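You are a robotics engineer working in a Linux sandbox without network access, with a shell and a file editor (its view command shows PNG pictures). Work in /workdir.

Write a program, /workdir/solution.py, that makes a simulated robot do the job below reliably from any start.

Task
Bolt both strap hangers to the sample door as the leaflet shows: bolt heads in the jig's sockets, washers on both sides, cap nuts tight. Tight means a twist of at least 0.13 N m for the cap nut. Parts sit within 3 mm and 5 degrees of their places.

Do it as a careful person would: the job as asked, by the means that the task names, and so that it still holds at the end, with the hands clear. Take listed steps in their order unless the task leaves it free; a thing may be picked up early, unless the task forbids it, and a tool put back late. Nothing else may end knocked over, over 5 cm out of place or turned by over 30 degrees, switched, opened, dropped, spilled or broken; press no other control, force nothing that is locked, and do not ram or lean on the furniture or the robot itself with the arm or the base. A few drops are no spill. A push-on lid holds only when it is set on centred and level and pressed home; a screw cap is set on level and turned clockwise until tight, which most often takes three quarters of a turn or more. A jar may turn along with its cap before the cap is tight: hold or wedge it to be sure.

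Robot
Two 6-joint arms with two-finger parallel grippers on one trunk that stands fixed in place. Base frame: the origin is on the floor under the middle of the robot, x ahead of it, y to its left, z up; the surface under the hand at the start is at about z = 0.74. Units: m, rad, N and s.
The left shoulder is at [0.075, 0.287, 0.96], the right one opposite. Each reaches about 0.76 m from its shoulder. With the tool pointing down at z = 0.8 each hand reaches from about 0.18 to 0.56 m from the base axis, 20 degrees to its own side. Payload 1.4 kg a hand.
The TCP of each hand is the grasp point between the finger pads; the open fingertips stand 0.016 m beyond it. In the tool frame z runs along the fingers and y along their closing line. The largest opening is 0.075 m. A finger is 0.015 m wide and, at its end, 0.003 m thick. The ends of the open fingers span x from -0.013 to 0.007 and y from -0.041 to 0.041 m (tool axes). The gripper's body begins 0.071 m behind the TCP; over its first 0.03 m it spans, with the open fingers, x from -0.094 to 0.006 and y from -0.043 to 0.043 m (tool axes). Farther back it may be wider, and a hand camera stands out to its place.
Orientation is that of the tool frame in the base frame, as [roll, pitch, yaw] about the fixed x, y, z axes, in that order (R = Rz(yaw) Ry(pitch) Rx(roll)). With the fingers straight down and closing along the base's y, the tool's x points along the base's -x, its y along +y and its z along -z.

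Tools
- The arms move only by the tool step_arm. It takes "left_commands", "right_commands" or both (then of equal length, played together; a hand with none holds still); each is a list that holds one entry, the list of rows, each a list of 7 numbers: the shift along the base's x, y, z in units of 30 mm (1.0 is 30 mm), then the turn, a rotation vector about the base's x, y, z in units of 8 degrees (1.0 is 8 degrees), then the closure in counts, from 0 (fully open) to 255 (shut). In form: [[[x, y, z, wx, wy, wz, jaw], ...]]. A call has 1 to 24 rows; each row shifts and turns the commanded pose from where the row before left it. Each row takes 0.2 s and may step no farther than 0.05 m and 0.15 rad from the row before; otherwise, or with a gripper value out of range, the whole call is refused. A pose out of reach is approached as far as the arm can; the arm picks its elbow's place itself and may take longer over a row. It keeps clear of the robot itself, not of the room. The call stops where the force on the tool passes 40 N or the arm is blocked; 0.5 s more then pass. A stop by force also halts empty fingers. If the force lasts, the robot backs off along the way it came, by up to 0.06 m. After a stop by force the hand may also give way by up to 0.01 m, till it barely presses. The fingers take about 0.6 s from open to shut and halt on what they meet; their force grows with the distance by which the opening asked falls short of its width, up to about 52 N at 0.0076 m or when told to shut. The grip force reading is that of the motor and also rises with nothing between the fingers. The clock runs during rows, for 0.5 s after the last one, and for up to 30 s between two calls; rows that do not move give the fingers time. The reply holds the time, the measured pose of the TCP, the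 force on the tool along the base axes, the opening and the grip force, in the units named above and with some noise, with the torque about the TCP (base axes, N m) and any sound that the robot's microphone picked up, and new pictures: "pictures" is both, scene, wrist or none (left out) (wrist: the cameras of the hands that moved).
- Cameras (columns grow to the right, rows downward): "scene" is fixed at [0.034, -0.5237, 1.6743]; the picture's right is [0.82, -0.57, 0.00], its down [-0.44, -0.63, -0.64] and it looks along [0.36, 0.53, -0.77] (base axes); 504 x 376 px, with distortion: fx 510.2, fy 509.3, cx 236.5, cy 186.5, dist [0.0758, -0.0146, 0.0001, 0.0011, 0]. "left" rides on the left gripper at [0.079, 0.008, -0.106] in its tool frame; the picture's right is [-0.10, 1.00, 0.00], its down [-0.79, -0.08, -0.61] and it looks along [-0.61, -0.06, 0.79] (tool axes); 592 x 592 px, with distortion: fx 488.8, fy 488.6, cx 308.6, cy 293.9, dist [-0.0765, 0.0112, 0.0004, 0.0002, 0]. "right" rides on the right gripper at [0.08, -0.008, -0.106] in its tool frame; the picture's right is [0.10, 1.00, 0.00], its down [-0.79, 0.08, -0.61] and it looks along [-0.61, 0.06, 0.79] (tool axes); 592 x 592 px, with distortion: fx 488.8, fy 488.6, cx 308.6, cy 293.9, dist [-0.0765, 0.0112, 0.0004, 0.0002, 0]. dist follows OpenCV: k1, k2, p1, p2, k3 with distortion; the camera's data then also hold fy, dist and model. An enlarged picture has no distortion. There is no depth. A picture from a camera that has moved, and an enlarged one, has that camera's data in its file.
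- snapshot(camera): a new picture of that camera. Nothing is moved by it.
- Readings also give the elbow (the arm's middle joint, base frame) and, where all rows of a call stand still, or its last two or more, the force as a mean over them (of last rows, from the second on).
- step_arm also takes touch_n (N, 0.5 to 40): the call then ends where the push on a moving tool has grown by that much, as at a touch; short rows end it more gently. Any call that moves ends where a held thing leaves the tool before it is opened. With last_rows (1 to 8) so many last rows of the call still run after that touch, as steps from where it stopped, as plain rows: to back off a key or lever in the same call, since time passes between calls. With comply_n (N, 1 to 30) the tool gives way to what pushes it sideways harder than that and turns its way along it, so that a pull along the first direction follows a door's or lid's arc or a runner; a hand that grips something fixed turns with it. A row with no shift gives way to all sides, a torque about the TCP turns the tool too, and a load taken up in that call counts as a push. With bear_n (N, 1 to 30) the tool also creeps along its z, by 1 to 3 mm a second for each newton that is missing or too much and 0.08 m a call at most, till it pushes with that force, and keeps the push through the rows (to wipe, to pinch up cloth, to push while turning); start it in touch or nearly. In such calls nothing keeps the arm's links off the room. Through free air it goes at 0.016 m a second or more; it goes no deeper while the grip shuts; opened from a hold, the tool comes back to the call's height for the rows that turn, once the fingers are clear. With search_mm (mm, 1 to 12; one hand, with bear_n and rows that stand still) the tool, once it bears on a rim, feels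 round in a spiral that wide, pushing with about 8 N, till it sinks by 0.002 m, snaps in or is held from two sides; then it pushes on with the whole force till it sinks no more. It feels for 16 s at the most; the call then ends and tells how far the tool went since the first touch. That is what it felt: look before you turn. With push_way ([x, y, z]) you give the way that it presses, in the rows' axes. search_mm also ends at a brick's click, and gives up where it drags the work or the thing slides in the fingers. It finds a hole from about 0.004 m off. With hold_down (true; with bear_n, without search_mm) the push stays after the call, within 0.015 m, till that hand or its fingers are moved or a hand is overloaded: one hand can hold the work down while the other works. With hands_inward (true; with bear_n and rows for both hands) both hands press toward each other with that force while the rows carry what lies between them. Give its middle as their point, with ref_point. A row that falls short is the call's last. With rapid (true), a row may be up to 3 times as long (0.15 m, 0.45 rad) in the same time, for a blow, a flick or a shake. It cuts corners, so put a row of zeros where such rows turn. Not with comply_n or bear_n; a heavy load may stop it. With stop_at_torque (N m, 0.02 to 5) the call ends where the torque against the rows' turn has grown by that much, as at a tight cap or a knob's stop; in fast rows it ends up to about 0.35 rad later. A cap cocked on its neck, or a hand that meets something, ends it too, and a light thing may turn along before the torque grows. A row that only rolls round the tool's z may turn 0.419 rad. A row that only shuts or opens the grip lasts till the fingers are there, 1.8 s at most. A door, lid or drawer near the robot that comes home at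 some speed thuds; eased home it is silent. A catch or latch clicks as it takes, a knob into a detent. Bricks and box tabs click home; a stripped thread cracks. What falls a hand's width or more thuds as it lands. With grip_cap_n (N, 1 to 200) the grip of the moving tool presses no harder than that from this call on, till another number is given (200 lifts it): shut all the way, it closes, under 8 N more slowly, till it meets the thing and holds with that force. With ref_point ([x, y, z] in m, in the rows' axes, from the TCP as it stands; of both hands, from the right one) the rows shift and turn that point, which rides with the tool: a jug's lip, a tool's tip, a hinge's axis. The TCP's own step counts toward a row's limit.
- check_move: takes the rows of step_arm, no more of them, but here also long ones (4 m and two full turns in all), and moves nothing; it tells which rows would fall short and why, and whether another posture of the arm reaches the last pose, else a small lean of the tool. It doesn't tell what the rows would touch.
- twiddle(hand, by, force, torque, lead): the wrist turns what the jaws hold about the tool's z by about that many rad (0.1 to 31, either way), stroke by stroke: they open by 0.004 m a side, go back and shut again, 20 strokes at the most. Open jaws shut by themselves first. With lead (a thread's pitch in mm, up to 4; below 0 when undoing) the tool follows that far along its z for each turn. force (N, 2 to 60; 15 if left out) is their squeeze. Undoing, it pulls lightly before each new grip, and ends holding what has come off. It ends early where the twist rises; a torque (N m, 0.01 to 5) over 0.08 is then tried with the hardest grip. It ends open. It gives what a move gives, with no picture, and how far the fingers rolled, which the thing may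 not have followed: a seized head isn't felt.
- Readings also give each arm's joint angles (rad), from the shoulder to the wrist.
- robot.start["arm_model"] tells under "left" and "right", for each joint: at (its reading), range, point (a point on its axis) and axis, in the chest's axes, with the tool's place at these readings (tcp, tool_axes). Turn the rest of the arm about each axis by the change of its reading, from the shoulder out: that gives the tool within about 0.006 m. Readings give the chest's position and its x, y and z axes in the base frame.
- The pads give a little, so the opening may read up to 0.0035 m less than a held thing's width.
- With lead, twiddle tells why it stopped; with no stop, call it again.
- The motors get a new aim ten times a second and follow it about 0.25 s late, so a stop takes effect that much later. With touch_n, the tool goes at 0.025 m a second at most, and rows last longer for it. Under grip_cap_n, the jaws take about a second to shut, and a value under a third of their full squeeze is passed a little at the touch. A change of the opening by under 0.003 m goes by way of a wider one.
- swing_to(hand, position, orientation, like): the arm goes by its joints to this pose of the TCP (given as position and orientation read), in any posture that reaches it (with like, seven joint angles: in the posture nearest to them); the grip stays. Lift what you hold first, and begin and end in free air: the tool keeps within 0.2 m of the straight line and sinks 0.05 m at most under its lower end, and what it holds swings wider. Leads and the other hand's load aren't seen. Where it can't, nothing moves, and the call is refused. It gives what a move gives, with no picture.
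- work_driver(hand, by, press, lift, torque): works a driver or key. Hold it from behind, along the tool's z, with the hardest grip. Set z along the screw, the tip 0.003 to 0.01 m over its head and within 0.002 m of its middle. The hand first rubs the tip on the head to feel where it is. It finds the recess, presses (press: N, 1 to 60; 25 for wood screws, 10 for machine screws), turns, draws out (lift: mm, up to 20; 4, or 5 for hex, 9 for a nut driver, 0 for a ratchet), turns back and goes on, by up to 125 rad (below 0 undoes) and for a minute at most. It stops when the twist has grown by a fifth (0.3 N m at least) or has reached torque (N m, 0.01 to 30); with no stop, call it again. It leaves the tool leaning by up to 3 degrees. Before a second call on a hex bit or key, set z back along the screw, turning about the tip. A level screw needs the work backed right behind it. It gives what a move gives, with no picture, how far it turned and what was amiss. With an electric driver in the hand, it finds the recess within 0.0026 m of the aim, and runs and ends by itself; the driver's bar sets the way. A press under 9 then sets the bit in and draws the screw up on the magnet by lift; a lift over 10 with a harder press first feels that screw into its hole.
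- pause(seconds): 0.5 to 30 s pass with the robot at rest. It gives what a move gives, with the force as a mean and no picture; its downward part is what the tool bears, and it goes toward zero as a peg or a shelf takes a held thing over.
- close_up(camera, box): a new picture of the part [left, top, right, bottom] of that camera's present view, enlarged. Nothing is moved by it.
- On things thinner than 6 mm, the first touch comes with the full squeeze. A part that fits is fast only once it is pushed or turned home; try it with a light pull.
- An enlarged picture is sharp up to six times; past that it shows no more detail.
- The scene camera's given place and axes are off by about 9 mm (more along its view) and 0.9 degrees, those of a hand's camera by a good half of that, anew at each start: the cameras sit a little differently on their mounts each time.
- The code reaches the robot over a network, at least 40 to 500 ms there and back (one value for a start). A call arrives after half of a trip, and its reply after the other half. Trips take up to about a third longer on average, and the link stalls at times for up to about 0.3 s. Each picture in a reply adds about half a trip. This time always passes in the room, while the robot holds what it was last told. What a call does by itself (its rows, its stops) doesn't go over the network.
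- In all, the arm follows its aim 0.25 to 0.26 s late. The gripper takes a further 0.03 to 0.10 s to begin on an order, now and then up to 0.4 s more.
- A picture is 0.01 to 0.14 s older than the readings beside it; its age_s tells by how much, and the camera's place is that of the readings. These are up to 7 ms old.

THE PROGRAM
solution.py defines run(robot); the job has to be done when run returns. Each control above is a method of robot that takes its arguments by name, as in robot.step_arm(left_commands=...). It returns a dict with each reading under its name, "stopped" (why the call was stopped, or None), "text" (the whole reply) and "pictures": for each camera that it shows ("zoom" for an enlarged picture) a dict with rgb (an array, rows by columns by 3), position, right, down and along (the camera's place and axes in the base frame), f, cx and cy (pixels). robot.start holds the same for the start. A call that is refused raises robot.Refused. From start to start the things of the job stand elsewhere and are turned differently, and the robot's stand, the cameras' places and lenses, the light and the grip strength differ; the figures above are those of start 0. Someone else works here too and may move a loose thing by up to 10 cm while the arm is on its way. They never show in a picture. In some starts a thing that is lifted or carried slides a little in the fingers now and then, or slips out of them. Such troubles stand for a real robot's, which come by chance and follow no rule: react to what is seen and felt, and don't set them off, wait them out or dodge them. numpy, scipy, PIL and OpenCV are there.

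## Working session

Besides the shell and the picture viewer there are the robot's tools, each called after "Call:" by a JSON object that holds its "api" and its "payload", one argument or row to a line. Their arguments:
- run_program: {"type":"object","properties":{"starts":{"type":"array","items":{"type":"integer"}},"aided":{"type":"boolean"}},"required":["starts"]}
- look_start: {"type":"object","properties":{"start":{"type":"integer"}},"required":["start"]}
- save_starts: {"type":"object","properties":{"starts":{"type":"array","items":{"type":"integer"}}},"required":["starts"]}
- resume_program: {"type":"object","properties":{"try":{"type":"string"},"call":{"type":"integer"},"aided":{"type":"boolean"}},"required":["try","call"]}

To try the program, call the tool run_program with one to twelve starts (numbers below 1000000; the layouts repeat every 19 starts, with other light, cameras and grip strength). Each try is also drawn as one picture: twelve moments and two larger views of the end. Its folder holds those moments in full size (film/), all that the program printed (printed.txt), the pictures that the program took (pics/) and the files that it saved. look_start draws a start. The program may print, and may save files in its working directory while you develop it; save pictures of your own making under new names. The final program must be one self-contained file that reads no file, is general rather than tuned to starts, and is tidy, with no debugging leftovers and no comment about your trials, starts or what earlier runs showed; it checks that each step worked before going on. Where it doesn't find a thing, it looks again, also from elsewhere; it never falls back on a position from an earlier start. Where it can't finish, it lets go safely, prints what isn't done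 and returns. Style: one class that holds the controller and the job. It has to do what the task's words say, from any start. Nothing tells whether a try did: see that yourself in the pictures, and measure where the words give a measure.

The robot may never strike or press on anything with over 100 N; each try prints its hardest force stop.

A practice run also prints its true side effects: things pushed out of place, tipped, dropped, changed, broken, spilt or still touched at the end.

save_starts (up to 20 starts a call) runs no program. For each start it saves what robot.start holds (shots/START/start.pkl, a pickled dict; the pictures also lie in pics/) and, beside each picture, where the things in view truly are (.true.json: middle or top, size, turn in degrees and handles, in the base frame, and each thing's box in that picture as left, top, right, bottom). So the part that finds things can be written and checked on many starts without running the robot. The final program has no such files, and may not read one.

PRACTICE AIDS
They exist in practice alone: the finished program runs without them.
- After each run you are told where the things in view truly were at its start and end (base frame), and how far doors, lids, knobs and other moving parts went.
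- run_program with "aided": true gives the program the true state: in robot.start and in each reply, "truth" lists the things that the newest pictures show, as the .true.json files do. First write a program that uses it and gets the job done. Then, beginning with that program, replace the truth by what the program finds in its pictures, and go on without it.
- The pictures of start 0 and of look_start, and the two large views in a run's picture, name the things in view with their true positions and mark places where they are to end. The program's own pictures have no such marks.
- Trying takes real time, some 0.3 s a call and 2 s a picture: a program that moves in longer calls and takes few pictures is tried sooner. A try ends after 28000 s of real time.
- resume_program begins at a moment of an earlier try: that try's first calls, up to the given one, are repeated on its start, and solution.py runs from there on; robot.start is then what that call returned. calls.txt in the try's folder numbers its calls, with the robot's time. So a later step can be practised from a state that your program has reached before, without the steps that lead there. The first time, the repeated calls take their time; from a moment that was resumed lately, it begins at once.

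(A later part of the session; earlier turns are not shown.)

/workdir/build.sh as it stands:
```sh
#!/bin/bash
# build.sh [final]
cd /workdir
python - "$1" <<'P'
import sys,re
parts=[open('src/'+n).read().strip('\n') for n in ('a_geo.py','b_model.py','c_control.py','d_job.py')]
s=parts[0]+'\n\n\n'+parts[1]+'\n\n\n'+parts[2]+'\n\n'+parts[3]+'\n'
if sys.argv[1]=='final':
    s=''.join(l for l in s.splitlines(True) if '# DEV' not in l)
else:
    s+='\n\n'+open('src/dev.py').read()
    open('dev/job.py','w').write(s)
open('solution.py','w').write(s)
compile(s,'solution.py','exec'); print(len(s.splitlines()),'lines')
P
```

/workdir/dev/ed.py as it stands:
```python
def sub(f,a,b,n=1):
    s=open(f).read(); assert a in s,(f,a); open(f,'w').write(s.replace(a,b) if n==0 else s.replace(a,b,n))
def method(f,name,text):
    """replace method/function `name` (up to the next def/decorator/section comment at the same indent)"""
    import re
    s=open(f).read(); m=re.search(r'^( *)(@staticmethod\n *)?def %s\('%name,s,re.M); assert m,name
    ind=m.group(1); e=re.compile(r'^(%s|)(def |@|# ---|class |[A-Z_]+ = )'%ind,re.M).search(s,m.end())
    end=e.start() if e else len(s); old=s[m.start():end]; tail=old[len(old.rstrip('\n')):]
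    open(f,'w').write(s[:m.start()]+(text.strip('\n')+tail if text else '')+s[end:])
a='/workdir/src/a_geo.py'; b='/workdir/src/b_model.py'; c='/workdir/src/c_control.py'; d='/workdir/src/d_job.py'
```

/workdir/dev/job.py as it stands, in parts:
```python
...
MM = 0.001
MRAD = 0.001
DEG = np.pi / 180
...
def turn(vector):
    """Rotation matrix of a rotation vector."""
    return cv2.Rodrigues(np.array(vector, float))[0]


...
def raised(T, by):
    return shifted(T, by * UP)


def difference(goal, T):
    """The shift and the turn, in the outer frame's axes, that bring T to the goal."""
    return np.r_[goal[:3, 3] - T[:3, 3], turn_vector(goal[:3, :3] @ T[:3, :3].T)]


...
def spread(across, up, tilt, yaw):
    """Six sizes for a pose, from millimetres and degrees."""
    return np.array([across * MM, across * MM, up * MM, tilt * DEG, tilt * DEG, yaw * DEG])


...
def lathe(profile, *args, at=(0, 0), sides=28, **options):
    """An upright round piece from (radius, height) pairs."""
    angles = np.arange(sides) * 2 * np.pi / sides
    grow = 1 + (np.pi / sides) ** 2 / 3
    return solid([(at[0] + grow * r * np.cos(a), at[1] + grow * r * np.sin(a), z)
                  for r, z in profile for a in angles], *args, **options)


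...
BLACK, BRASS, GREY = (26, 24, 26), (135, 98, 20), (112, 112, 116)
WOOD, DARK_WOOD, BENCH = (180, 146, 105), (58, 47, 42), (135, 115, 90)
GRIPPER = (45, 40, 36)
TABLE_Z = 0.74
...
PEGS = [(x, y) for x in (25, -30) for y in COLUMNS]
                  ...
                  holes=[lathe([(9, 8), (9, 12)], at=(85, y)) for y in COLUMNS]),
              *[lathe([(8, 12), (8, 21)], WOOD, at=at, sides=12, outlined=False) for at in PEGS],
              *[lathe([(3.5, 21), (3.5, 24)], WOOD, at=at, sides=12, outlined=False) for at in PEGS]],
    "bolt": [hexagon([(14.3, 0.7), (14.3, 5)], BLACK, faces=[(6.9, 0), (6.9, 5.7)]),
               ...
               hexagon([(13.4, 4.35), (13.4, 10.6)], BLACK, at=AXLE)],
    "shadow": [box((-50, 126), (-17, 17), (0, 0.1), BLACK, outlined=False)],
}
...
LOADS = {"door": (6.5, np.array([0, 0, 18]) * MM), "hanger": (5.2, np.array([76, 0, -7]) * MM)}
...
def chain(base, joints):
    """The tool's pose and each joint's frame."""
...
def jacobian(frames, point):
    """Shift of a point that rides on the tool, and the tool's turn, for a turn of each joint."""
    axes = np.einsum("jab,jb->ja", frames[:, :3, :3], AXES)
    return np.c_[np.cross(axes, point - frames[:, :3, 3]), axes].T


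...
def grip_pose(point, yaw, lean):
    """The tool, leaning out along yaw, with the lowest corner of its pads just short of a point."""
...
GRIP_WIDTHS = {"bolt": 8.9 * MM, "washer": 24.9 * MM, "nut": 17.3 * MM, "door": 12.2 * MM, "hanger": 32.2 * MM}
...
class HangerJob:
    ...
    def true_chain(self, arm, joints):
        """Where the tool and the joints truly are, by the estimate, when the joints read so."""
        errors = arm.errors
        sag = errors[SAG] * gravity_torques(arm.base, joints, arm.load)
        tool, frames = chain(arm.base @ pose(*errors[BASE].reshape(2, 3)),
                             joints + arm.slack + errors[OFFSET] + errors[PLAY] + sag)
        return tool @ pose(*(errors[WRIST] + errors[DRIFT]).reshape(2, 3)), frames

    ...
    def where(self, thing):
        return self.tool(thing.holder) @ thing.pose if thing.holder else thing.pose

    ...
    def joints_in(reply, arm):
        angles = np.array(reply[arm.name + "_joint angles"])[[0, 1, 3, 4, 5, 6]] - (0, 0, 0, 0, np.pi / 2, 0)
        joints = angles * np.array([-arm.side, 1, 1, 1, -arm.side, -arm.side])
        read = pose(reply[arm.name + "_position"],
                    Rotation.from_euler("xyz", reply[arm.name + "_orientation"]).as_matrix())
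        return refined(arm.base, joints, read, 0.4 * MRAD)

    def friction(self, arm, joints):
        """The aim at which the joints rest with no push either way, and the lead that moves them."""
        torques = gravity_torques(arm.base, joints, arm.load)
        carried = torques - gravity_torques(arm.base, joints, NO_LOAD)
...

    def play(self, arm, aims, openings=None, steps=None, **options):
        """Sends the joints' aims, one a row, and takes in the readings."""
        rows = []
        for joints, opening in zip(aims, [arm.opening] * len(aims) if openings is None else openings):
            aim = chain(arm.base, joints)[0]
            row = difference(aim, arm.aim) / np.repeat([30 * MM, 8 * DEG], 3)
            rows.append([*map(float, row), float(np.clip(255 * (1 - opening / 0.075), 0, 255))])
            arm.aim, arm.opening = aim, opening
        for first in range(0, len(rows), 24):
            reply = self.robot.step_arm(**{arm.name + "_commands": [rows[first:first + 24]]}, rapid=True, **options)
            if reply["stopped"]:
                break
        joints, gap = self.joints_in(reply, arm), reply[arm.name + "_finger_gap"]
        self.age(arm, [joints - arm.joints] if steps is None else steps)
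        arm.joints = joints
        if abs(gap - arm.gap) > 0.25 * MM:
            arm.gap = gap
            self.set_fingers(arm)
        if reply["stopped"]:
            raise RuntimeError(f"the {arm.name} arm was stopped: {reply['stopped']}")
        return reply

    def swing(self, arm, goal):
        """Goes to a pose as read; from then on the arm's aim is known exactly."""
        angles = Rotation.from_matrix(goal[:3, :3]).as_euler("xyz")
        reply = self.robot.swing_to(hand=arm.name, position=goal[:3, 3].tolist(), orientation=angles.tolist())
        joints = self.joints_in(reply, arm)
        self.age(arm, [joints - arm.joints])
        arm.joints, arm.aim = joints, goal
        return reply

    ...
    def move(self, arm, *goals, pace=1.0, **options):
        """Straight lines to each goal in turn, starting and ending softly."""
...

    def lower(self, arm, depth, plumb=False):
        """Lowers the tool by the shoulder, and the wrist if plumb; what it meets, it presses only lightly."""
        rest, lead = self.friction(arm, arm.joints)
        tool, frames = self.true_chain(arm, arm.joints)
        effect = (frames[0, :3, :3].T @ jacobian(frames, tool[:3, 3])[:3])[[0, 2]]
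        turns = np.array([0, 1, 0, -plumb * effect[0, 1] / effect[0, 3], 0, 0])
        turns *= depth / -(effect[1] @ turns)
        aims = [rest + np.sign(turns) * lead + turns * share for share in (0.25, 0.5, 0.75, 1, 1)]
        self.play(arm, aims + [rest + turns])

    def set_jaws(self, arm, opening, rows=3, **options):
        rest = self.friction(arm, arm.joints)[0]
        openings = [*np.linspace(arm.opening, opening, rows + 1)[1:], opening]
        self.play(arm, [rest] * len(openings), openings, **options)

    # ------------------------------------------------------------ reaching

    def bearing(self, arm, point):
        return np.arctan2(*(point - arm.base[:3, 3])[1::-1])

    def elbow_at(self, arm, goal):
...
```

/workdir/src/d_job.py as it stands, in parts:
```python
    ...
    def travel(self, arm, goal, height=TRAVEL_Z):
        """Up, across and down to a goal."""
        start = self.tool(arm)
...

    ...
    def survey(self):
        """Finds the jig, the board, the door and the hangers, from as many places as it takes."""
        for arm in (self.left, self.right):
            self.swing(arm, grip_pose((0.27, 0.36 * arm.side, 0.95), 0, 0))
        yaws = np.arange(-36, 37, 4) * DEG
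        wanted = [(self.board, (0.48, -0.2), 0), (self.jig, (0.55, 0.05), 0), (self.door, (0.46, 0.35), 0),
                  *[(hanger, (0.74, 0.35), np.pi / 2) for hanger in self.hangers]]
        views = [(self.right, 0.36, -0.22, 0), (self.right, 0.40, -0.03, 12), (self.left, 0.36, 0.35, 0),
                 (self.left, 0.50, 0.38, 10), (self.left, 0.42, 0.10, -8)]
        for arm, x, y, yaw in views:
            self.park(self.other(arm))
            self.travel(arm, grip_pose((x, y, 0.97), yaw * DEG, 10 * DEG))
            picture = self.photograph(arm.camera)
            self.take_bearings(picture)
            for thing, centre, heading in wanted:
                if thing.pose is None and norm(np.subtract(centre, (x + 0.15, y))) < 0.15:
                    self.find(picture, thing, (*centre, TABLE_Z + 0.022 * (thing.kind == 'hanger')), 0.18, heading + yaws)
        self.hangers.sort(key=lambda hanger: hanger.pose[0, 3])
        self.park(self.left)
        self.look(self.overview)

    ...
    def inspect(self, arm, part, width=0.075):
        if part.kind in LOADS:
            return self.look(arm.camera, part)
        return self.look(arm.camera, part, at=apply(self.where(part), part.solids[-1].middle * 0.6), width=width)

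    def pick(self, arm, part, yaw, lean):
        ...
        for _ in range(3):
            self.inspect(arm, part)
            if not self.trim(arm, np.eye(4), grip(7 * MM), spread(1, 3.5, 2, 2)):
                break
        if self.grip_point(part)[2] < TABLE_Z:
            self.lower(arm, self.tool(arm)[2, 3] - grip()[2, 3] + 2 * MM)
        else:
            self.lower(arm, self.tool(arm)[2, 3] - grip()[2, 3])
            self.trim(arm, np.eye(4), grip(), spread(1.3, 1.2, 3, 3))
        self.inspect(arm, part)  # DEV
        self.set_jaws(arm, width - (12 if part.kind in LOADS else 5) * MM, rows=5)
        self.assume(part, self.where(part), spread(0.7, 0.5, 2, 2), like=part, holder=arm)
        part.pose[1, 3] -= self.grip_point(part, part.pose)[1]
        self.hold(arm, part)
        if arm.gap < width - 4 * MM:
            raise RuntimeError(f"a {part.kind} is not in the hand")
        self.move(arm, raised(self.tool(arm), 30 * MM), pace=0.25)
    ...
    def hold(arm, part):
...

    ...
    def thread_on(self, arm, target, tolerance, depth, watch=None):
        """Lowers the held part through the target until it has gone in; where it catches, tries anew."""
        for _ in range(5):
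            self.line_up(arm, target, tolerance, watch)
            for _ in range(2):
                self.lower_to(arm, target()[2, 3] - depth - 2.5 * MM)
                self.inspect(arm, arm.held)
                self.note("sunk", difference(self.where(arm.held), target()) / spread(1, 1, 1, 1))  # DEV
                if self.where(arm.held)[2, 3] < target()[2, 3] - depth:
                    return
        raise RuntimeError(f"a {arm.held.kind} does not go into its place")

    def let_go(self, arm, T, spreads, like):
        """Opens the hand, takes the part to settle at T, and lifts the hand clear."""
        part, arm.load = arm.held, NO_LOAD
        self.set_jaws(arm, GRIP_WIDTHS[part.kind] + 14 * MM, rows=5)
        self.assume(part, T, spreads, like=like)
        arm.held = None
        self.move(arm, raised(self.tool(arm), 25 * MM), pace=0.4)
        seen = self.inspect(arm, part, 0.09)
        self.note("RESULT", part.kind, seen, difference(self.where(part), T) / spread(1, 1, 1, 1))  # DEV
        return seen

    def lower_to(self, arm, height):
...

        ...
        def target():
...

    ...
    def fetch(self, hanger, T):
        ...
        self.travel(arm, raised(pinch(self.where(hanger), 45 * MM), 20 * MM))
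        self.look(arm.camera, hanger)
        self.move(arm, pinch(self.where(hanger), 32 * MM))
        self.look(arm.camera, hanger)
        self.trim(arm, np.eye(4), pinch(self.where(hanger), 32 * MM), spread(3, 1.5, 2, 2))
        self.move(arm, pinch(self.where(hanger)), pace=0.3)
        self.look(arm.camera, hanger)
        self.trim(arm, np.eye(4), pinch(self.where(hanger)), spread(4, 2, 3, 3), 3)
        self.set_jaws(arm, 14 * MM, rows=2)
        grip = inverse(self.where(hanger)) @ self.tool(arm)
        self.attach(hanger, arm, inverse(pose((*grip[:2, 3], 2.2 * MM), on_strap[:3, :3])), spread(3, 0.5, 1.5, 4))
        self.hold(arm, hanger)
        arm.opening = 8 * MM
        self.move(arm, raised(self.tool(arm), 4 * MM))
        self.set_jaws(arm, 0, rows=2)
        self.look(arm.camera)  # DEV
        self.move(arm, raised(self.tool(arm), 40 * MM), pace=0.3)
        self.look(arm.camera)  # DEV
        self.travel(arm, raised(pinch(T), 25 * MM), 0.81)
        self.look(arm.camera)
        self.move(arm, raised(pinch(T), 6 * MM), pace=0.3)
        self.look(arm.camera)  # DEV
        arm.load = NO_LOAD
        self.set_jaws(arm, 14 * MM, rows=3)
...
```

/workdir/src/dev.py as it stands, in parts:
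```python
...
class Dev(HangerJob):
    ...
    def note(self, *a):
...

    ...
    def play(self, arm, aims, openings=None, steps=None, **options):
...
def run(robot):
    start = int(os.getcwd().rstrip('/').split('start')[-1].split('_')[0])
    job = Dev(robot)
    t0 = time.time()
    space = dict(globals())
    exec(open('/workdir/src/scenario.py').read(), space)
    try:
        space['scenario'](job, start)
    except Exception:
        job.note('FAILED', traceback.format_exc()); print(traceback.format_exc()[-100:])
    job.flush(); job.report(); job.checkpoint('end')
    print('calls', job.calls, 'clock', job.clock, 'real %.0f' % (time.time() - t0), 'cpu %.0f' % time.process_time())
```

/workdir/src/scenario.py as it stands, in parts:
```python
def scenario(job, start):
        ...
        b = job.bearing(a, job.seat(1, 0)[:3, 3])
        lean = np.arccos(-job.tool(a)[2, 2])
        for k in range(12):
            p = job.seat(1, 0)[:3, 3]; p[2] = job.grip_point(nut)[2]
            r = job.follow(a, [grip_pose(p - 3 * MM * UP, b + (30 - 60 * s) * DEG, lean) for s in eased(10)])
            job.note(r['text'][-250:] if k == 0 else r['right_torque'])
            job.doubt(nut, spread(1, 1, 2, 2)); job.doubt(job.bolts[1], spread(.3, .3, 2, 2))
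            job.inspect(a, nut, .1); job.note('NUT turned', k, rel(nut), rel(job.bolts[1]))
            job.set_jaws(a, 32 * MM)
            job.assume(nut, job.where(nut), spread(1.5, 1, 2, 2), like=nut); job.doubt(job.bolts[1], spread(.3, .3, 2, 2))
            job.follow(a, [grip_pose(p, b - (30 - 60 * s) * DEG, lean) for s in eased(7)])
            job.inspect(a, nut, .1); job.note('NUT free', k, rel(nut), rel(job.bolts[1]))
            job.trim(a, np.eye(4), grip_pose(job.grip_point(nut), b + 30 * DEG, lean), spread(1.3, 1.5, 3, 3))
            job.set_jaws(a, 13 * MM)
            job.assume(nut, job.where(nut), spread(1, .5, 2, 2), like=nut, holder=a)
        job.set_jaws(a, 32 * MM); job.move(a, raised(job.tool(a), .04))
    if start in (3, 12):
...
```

View /workdir/tmp/a.png

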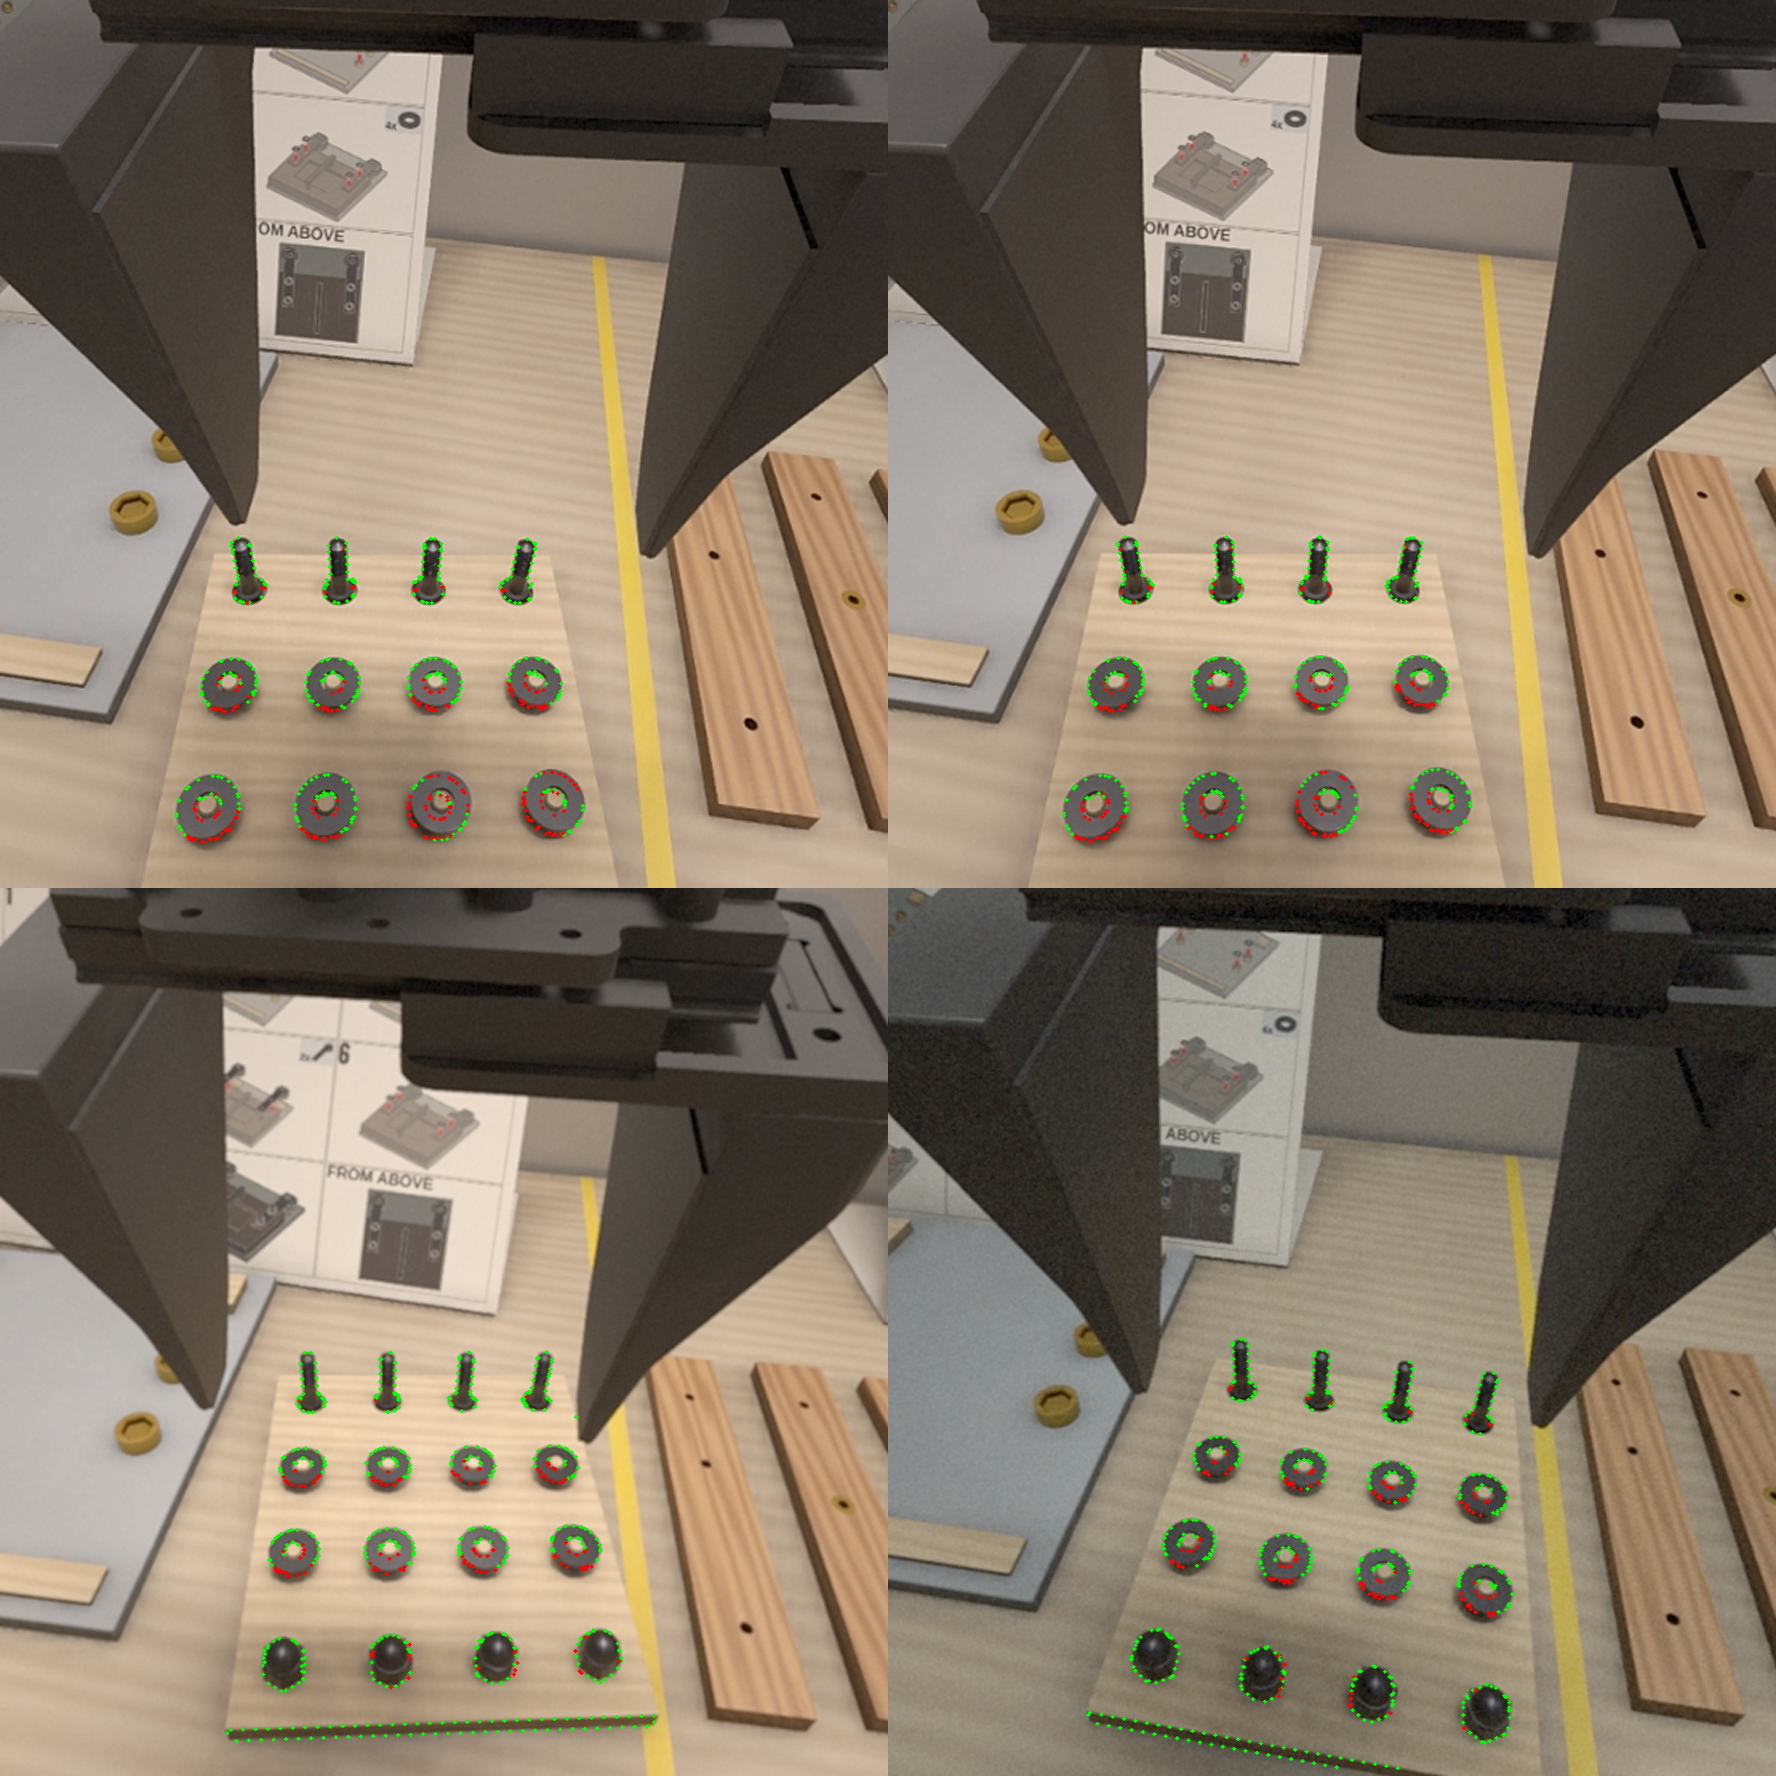

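```bash
cd /workdir && python - <<'P'
import sys; sys.path.insert(0,'dev')
from ed import *
sub(b,'''              *[lathe([(8, 12), (8, 21)], WOOD, at=at, sides=12, outlined=False) for at in PEGS],
''','''              *[lathe([(13.5, 12), (8, 21)], SHADE, at=at, sides=12, outlined=False) for at in PEGS],
''')
sub(b,'GRIPPER = (45, 40, 36)','GRIPPER, SHADE = (45, 40, 36), (28, 26, 24)')
sub(b,'(0, 0.1), BLACK','(0, 0.1), SHADE')
sub(d,'(self.right, 0.36, -0.22, 0)','(self.right, 0.29, -0.22, 0)')
method(c,'lower','''
    def lower(self, arm, depth, plumb=False):
        """Lowers the tool by the shoulder, and the wrist if plumb; what it meets, it presses only lightly.

        Where the tool stays short, the push is tried a little harder. Gives how far it stayed short.
        """
        level = self.tool(arm)[2, 3] - depth
        for extra in arm.drag + np.array([0, 6, 12]) * MRAD:
            rest, lead = self.friction(arm, arm.joints)
            tool, frames = self.true_chain(arm, arm.joints)
            effect = (frames[0, :3, :3].T @ jacobian(frames, tool[:3, 3])[:3])[[0, 2]]
            turns = np.array([0, 1, 0, -plumb * effect[0, 1] / effect[0, 3], 0, 0])
            turns *= (level - tool[2, 3]) / (effect[1] @ turns)
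            lead[1] += extra
            aims = [rest + np.sign(turns) * lead + turns * share for share in (0.3, 0.7, 1, 1)]
            self.play(arm, aims + [rest + turns])
            if self.tool(arm)[2, 3] < level + 1.8 * MM:
                break
        return self.tool(arm)[2, 3] - level
''')
sub(c,'for extra in arm.drag + np.array','for extra in np.array')
sub(d,'''        self.set_jaws(arm, 14 * MM, rows=2)
        grip = inverse''','''        grip = inverse''')
sub(d,'''        self.hold(arm, hanger)
        arm.opening = 8 * MM
        self.move(arm, raised(self.tool(arm), 4 * MM))
        self.set_jaws(arm, 0, rows=2)
''','''        self.hold(arm, hanger)
        self.set_jaws(arm, 0, rows=8)
''')
method(c,'set_jaws','''
    def set_jaws(self, arm, opening, rows=3, **options):
        """Moves the fingers, while the arm's aim comes round to what its load asks for."""
        aims = np.linspace(arm.aimed, self.friction(arm, arm.joints)[0], rows + 1)
        openings = np.linspace(arm.opening, opening, rows + 1)
        self.play(arm, [*aims[1:], aims[-1]], [*openings[1:], opening], **options)
''')
sub(c,'            arm.aim, arm.opening = aim, opening\n','            arm.aim, arm.aimed, arm.opening = aim, joints, opening\n')
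sub(c,'''        if reply["stopped"]:
            raise''','''        if reply["stopped"]:
            arm.aim, arm.aimed = chain(arm.base, joints)[0], joints
            raise''')
sub(c,'arm.joints, arm.aim = joints, goal','arm.joints, arm.aimed, arm.aim = joints, joints, goal')
sub(d,'''        self.set_jaws(arm, GRIP_WIDTHS[part.kind] + 14 * MM, rows=5)
''','''        if part.kind in LOADS:
            self.set_jaws(arm, arm.opening)
        self.set_jaws(arm, GRIP_WIDTHS[part.kind] + 14 * MM, rows=5)
''')
sub(d,'''            for _ in range(2):
                self.lower_to(arm, target()[2, 3] - depth - 2.5 * MM)
                self.inspect(arm, arm.held)
                self.note("sunk", difference(self.where(arm.held), target()) / spread(1, 1, 1, 1))  # DEV
                if self.where(arm.held)[2, 3] < target()[2, 3] - depth:
                    return
''','''            self.lower_to(arm, target()[2, 3] - depth - 2.5 * MM)
            self.inspect(arm, arm.held)
            self.note("sunk", difference(self.where(arm.held), target()) / spread(1, 1, 1, 1))  # DEV
            if self.where(arm.held)[2, 3] < target()[2, 3] - depth:
                return
''')
sub(d,'spread(1.3, 1.2, 3, 3)','spread(1.5, 2, 3, 3)')
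s='src/scenario.py'
open(s,'a').write('''    if start == 5:
        a = job.right; R = job.robot
        for x, lean in ((.58, 30), (.45, 20)):
            job.travel(a, grip_pose((x, -.06, .83), 25 * DEG, lean * DEG))
            rest = job.friction(a, a.joints)[0]; q0 = a.joints; B = turn((0, 0, q0[0])).T
            job.note('POSTURE', q0)
            def go(*offs):
                r = job.play(a, [rest + np.array([0, *o, 0, 0]) * MRAD for o in offs]); p = R.pause(seconds=.6); job.calls += 1
                job.note('ID', offs, 'F', (B @ r['right_wrist_force'])[[0, 2]], (B @ p['right_wrist_force'])[[0, 2]], 'T', (B @ r['right_torque'])[1].round(2), (B @ p['right_torque'])[1].round(2), 'dq', (job.joints_in(p, a) - q0)[1:4] / MRAD)
            for k in (0, 2, 4, 2, 0, -2, -4, -6, -8, 0): go((-k / 2, k, -k / 2))
            for o in ((8, 0, 0), (16, 0, 0), (0, 0, 0), (-16, 0, 0), (0, 0, 0), (0, -6, 0), (0, 0, 0), (0, 0, 10), (0, 0, -10), (0, 0, 0)): go(o)
            for o in ((25, 0, 0), (-25, 0, 0), (25, 0, 0), (0, 0, 15), (0, 0, -15)): go(o, (0, 0, 0))
''')
P
./build.sh
```

```text
1446 lines
```

Call:
{"api": "run_program", "payload": {
  "starts": [0,2,5,12]
}}

```text
start 0: the program ran to its end; ended at 142 s after 106 calls; force stops 0; side effects: hg bolt1 is still touched; picture: runs/014_start0/film.png
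truly, at the start (base frame, m): sample door middle [0.398, 0.349, 0.77], turned -89.0 degrees; strap hanger middle [0.697, 0.378, 0.756], turned 1.0 degrees; strap hanger middle [0.782, 0.379, 0.756], turned 1.0 degrees; door bolt middle [0.578, -0.137, 0.77], turned -77.0 degrees; black washer middle [0.519, -0.146, 0.762], turned -81.0 degrees; black washer middle [0.465, -0.155, 0.762], turned -81.0 degrees; door bolt middle [0.586, -0.184, 0.77], turned -90.0 degrees; black washer middle [0.527, -0.194, 0.762], turned -81.0 degrees; black washer middle [0.472, -0.203, 0.762], turned -81.0 degrees; door bolt middle [0.594, -0.232, 0.77], turned -67.0 degrees; black washer middle [0.534, -0.241, 0.762], turned -81.0 degrees; black washer middle [0.48, -0.25, 0.762], turned -81.0 degrees; door bolt middle [0.601, -0.279, 0.77], turned -83.0 degrees; black washer middle [0.542, -0.289, 0.762], turned -81.0 degrees; black washer middle [0.487, -0.297, 0.762], turned -81.0 degrees; cap nut middle [0.411, -0.164, 0.762], turned -81.0 degrees
truly, at the end (base frame, m): sample door middle [0.398, 0.349, 0.77], turned -89.0 degrees; strap hanger middle [0.697, 0.378, 0.756], turned 1.0 degrees; strap hanger middle [0.782, 0.379, 0.756], turned 1.0 degrees; door bolt middle [0.593, -0.045, 0.78], turned -91.0 degrees; black washer middle [0.519, -0.146, 0.762], turned -81.0 degrees; black washer middle [0.465, -0.155, 0.762], turned -81.0 degrees; door bolt middle [0.536, -0.044, 0.785], turned -90.0 degrees; black washer middle [0.527, -0.194, 0.762], turned -81.0 degrees; black washer middle [0.472, -0.203, 0.762], turned -81.0 degrees; door bolt middle [0.593, -0.232, 0.77], turned -67.0 degrees; black washer middle [0.534, -0.241, 0.762], turned -81.0 degrees;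 black washer middle [0.48, -0.25, 0.762], turned -81.0 degrees; door bolt middle [0.601, -0.279, 0.77], turned -83.0 degrees; black washer middle [0.542, -0.289, 0.762], turned -81.0 degrees; black washer middle [0.487, -0.297, 0.762], turned -81.0 degrees; cap nut middle [0.41, -0.164, 0.762], turned -81.0 degrees
or(f"a {arm.held.kind} does not go into its place")
RuntimeError: a bolt does not go into its place

calls 106 clock 142.1 real 139 cpu 25

start 2: the program ran to its end; ended at 118 s after 90 calls; force stops 0; side effects: hg bolt1 is still touched; picture: runs/014_start2/film.png
truly, at the start (base frame, m): sample door middle [0.446, 0.341, 0.77], turned -97.0 degrees; strap hanger middle [0.711, 0.419, 0.756], turned 3.0 degrees; strap hanger middle [0.795, 0.424, 0.756], turned 3.0 degrees; door bolt middle [0.495, -0.124, 0.77], turned -77.0 degrees; black washer middle [0.436, -0.133, 0.762], turned -81.0 degrees; black washer middle [0.382, -0.142, 0.762], turned -81.0 degrees; door bolt middle [0.503, -0.171, 0.77], turned -90.0 degrees; black washer middle [0.444, -0.181, 0.762], turned -81.0 degrees; black washer middle [0.39, -0.19, 0.762], turned -81.0 degrees; door bolt middle [0.511, -0.218, 0.77], turned -67.0 degrees; black washer middle [0.452, -0.228, 0.762], turned -81.0 degrees; black washer middle [0.397, -0.237, 0.762], turned -81.0 degrees; door bolt middle [0.519, -0.266, 0.77], turned -83.0 degrees; black washer middle [0.46, -0.276, 0.762], turned -81.0 degrees; black washer middle [0.405, -0.285, 0.762], turned -81.0 degrees; cap nut middle [0.328, -0.151, 0.762], turned -81.0 degrees
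truly, at the end (base frame, m): sample door middle [0.446, 0.341, 0.77], turned -97.0 degrees; strap hanger middle [0.711, 0.419, 0.756], turned 3.0 degrees; strap hanger middle [0.795, 0.424, 0.756], turned 3.0 degrees; door bolt middle [0.495, -0.124, 0.77], turned -77.0 degrees; black washer middle [0.436, -0.133, 0.762], turned -81.0 degrees; black washer middle [0.382, -0.142, 0.762], turned -81.0 degrees; door bolt middle [0.536, -0.044, 0.785], turned -90.0 degrees; black washer middle [0.444, -0.181, 0.762], turned -81.0 degrees; black washer middle [0.39, -0.19, 0.762], turned -81.0 degrees; black washer middle [0.452, -0.228, 0.762], turned -81.0 degrees; black washer middle [0.397, -0.237, 0.762], turned -81.0 degrees; black washer middle [0.405, -0.285, 0.762], turned -81.0 degrees; cap nut middle [0.328, -0.151, 0.762], turned -81.0 degrees; cap nut middle [0.335, -0.199, 0.762], turned -64.0 degrees; cap nut middle [0.343, -0.246, 0.762], turned -47.0 degrees; cap nut middle [0.351, -0.293, 0.762], turned -30.0 degrees
or(f"a {arm.held.kind} does not go into its place")
RuntimeError: a bolt does not go into its place

calls 90 clock 117.6 real 114 cpu 20

start 5: the program ran to its end; ended at 156 s after 117 calls; force stops 0; side effects: none; picture: runs/014_start5/film.png
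truly, at the start (base frame, m): sample door middle [0.517, 0.341, 0.77], turned -96.0 degrees; strap hanger middle [0.709, 0.389, 0.756], turned -3.0 degrees; strap hanger middle [0.794, 0.386, 0.756], turned -3.0 degrees; door bolt middle [0.546, -0.126, 0.77], turned -81.0 degrees; black washer middle [0.486, -0.131, 0.762], turned -85.0 degrees; black washer middle [0.431, -0.136, 0.762], turned -85.0 degrees; door bolt middle [0.55, -0.174, 0.77], turned -94.0 degrees; black washer middle [0.49, -0.179, 0.762], turned -85.0 degrees; black washer middle [0.435, -0.184, 0.762], turned -85.0 degrees; door bolt middle [0.554, -0.222, 0.77], turned -71.0 degrees; black washer middle [0.494, -0.227, 0.762], turned -85.0 degrees; black washer middle [0.44, -0.232, 0.762], turned -85.0 degrees; door bolt middle [0.558, -0.27, 0.77], turned -87.0 degrees; black washer middle [0.499, -0.275, 0.762], turned -85.0 degrees; black washer middle [0.444, -0.28, 0.762], turned -85.0 degrees; cap nut middle [0.376, -0.141, 0.762], turned -85.0 degrees
truly, at the end (base frame, m): sample door middle [0.517, 0.341, 0.77], turned -96.0 degrees; strap hanger middle [0.709, 0.389, 0.756], turned -3.0 degrees; strap hanger middle [0.794, 0.386, 0.756], turned -3.0 degrees; door bolt middle [0.546, -0.126, 0.77], turned -81.0 degrees; black washer middle [0.486, -0.131, 0.762], turned -85.0 degrees; black washer middle [0.431, -0.136, 0.762], turned -85.0 degrees; door bolt middle [0.55, -0.174, 0.77], turned -94.0 degrees; black washer middle [0.49, -0.179, 0.762], turned -85.0 degrees; black washer middle [0.435, -0.184, 0.762], turned -85.0 degrees; door bolt middle [0.554, -0.222, 0.77], turned -71.0 degrees; black washer middle [0.494, -0.227, 0.762], turned -85.0 degrees; black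 washer middle [0.44, -0.232, 0.762], turned -85.0 degrees; door bolt middle [0.558, -0.27, 0.77], turned -87.0 degrees; black washer middle [0.499, -0.275, 0.762], turned -85.0 degrees; black washer middle [0.444, -0.28, 0.762], turned -85.0 degrees; cap nut middle [0.381, -0.189, 0.762], turned -68.0 degrees
calls 117 clock 155.1 real 90 cpu 12

start 12: the program ran to its end; ended at 118 s after 61 calls; force stops 0; side effects: none; picture: runs/014_start12/film.png
truly, at the start (base frame, m): sample door middle [0.451, 0.345, 0.77], turned -97.0 degrees; strap hanger middle [0.728, 0.39, 0.756], turned 23.0 degrees; strap hanger middle [0.806, 0.423, 0.756], turned 23.0 degrees; door bolt middle [0.57, -0.147, 0.77], turned -86.0 degrees; black washer middle [0.51, -0.146, 0.762], turned -90.0 degrees; black washer middle [0.455, -0.146, 0.762], turned -90.0 degrees; door bolt middle [0.57, -0.195, 0.77], turned -99.0 degrees; black washer middle [0.51, -0.194, 0.762], turned -90.0 degrees; black washer middle [0.455, -0.194, 0.762], turned -90.0 degrees; door bolt middle [0.57, -0.243, 0.77], turned -76.0 degrees; black washer middle [0.51, -0.242, 0.762], turned -90.0 degrees; black washer middle [0.455, -0.242, 0.762], turned -90.0 degrees; door bolt middle [0.569, -0.291, 0.77], turned -92.0 degrees; black washer middle [0.509, -0.29, 0.762], turned -90.0 degrees; black washer middle [0.454, -0.29, 0.762], turned -90.0 degrees; cap nut middle [0.4, -0.146, 0.762], turned -90.0 degrees
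truly, at the end (base frame, m): sample door middle [0.516, 0.057, 0.785], turned -90.0 degrees; strap hanger middle [0.545, 0.336, 0.75], turned -12.0 degrees; strap hanger middle [0.806, 0.423, 0.756], turned 23.0 degrees; door bolt middle [0.57, -0.147, 0.77], turned -86.0 degrees; black washer middle [0.51, -0.146, 0.762], turned -90.0 degrees; black washer middle [0.455, -0.146, 0.762], turned -90.0 degrees; door bolt middle [0.57, -0.195, 0.77], turned -99.0 degrees; black washer middle [0.51, -0.194, 0.762], turned -90.0 degrees; black washer middle [0.455, -0.194, 0.762], turned -90.0 degrees; door bolt middle [0.57, -0.243, 0.77], turned -76.0 degrees; black washer middle [0.51, -0.242, 0.762], turned -90.0 degrees; black washer middle [0.455, -0.242, 0.762], turned -90.0 degrees; door bolt middle [0.569, -0.291, 0.77], turned -92.0 degrees; black washer middle [0.509, -0.29, 0.762], turned -90.0 degrees; black washer middle [0.454, -0.29, 0.762], turned -90.0 degrees; cap nut middle [0.4, -0.146, 0.762], turned -90.0 degrees
raise RuntimeError(f"a {part.kind} is not where it was")
RuntimeError: a hanger is not where it was

calls 61 clock 117.5 real 102 cpu 18
```

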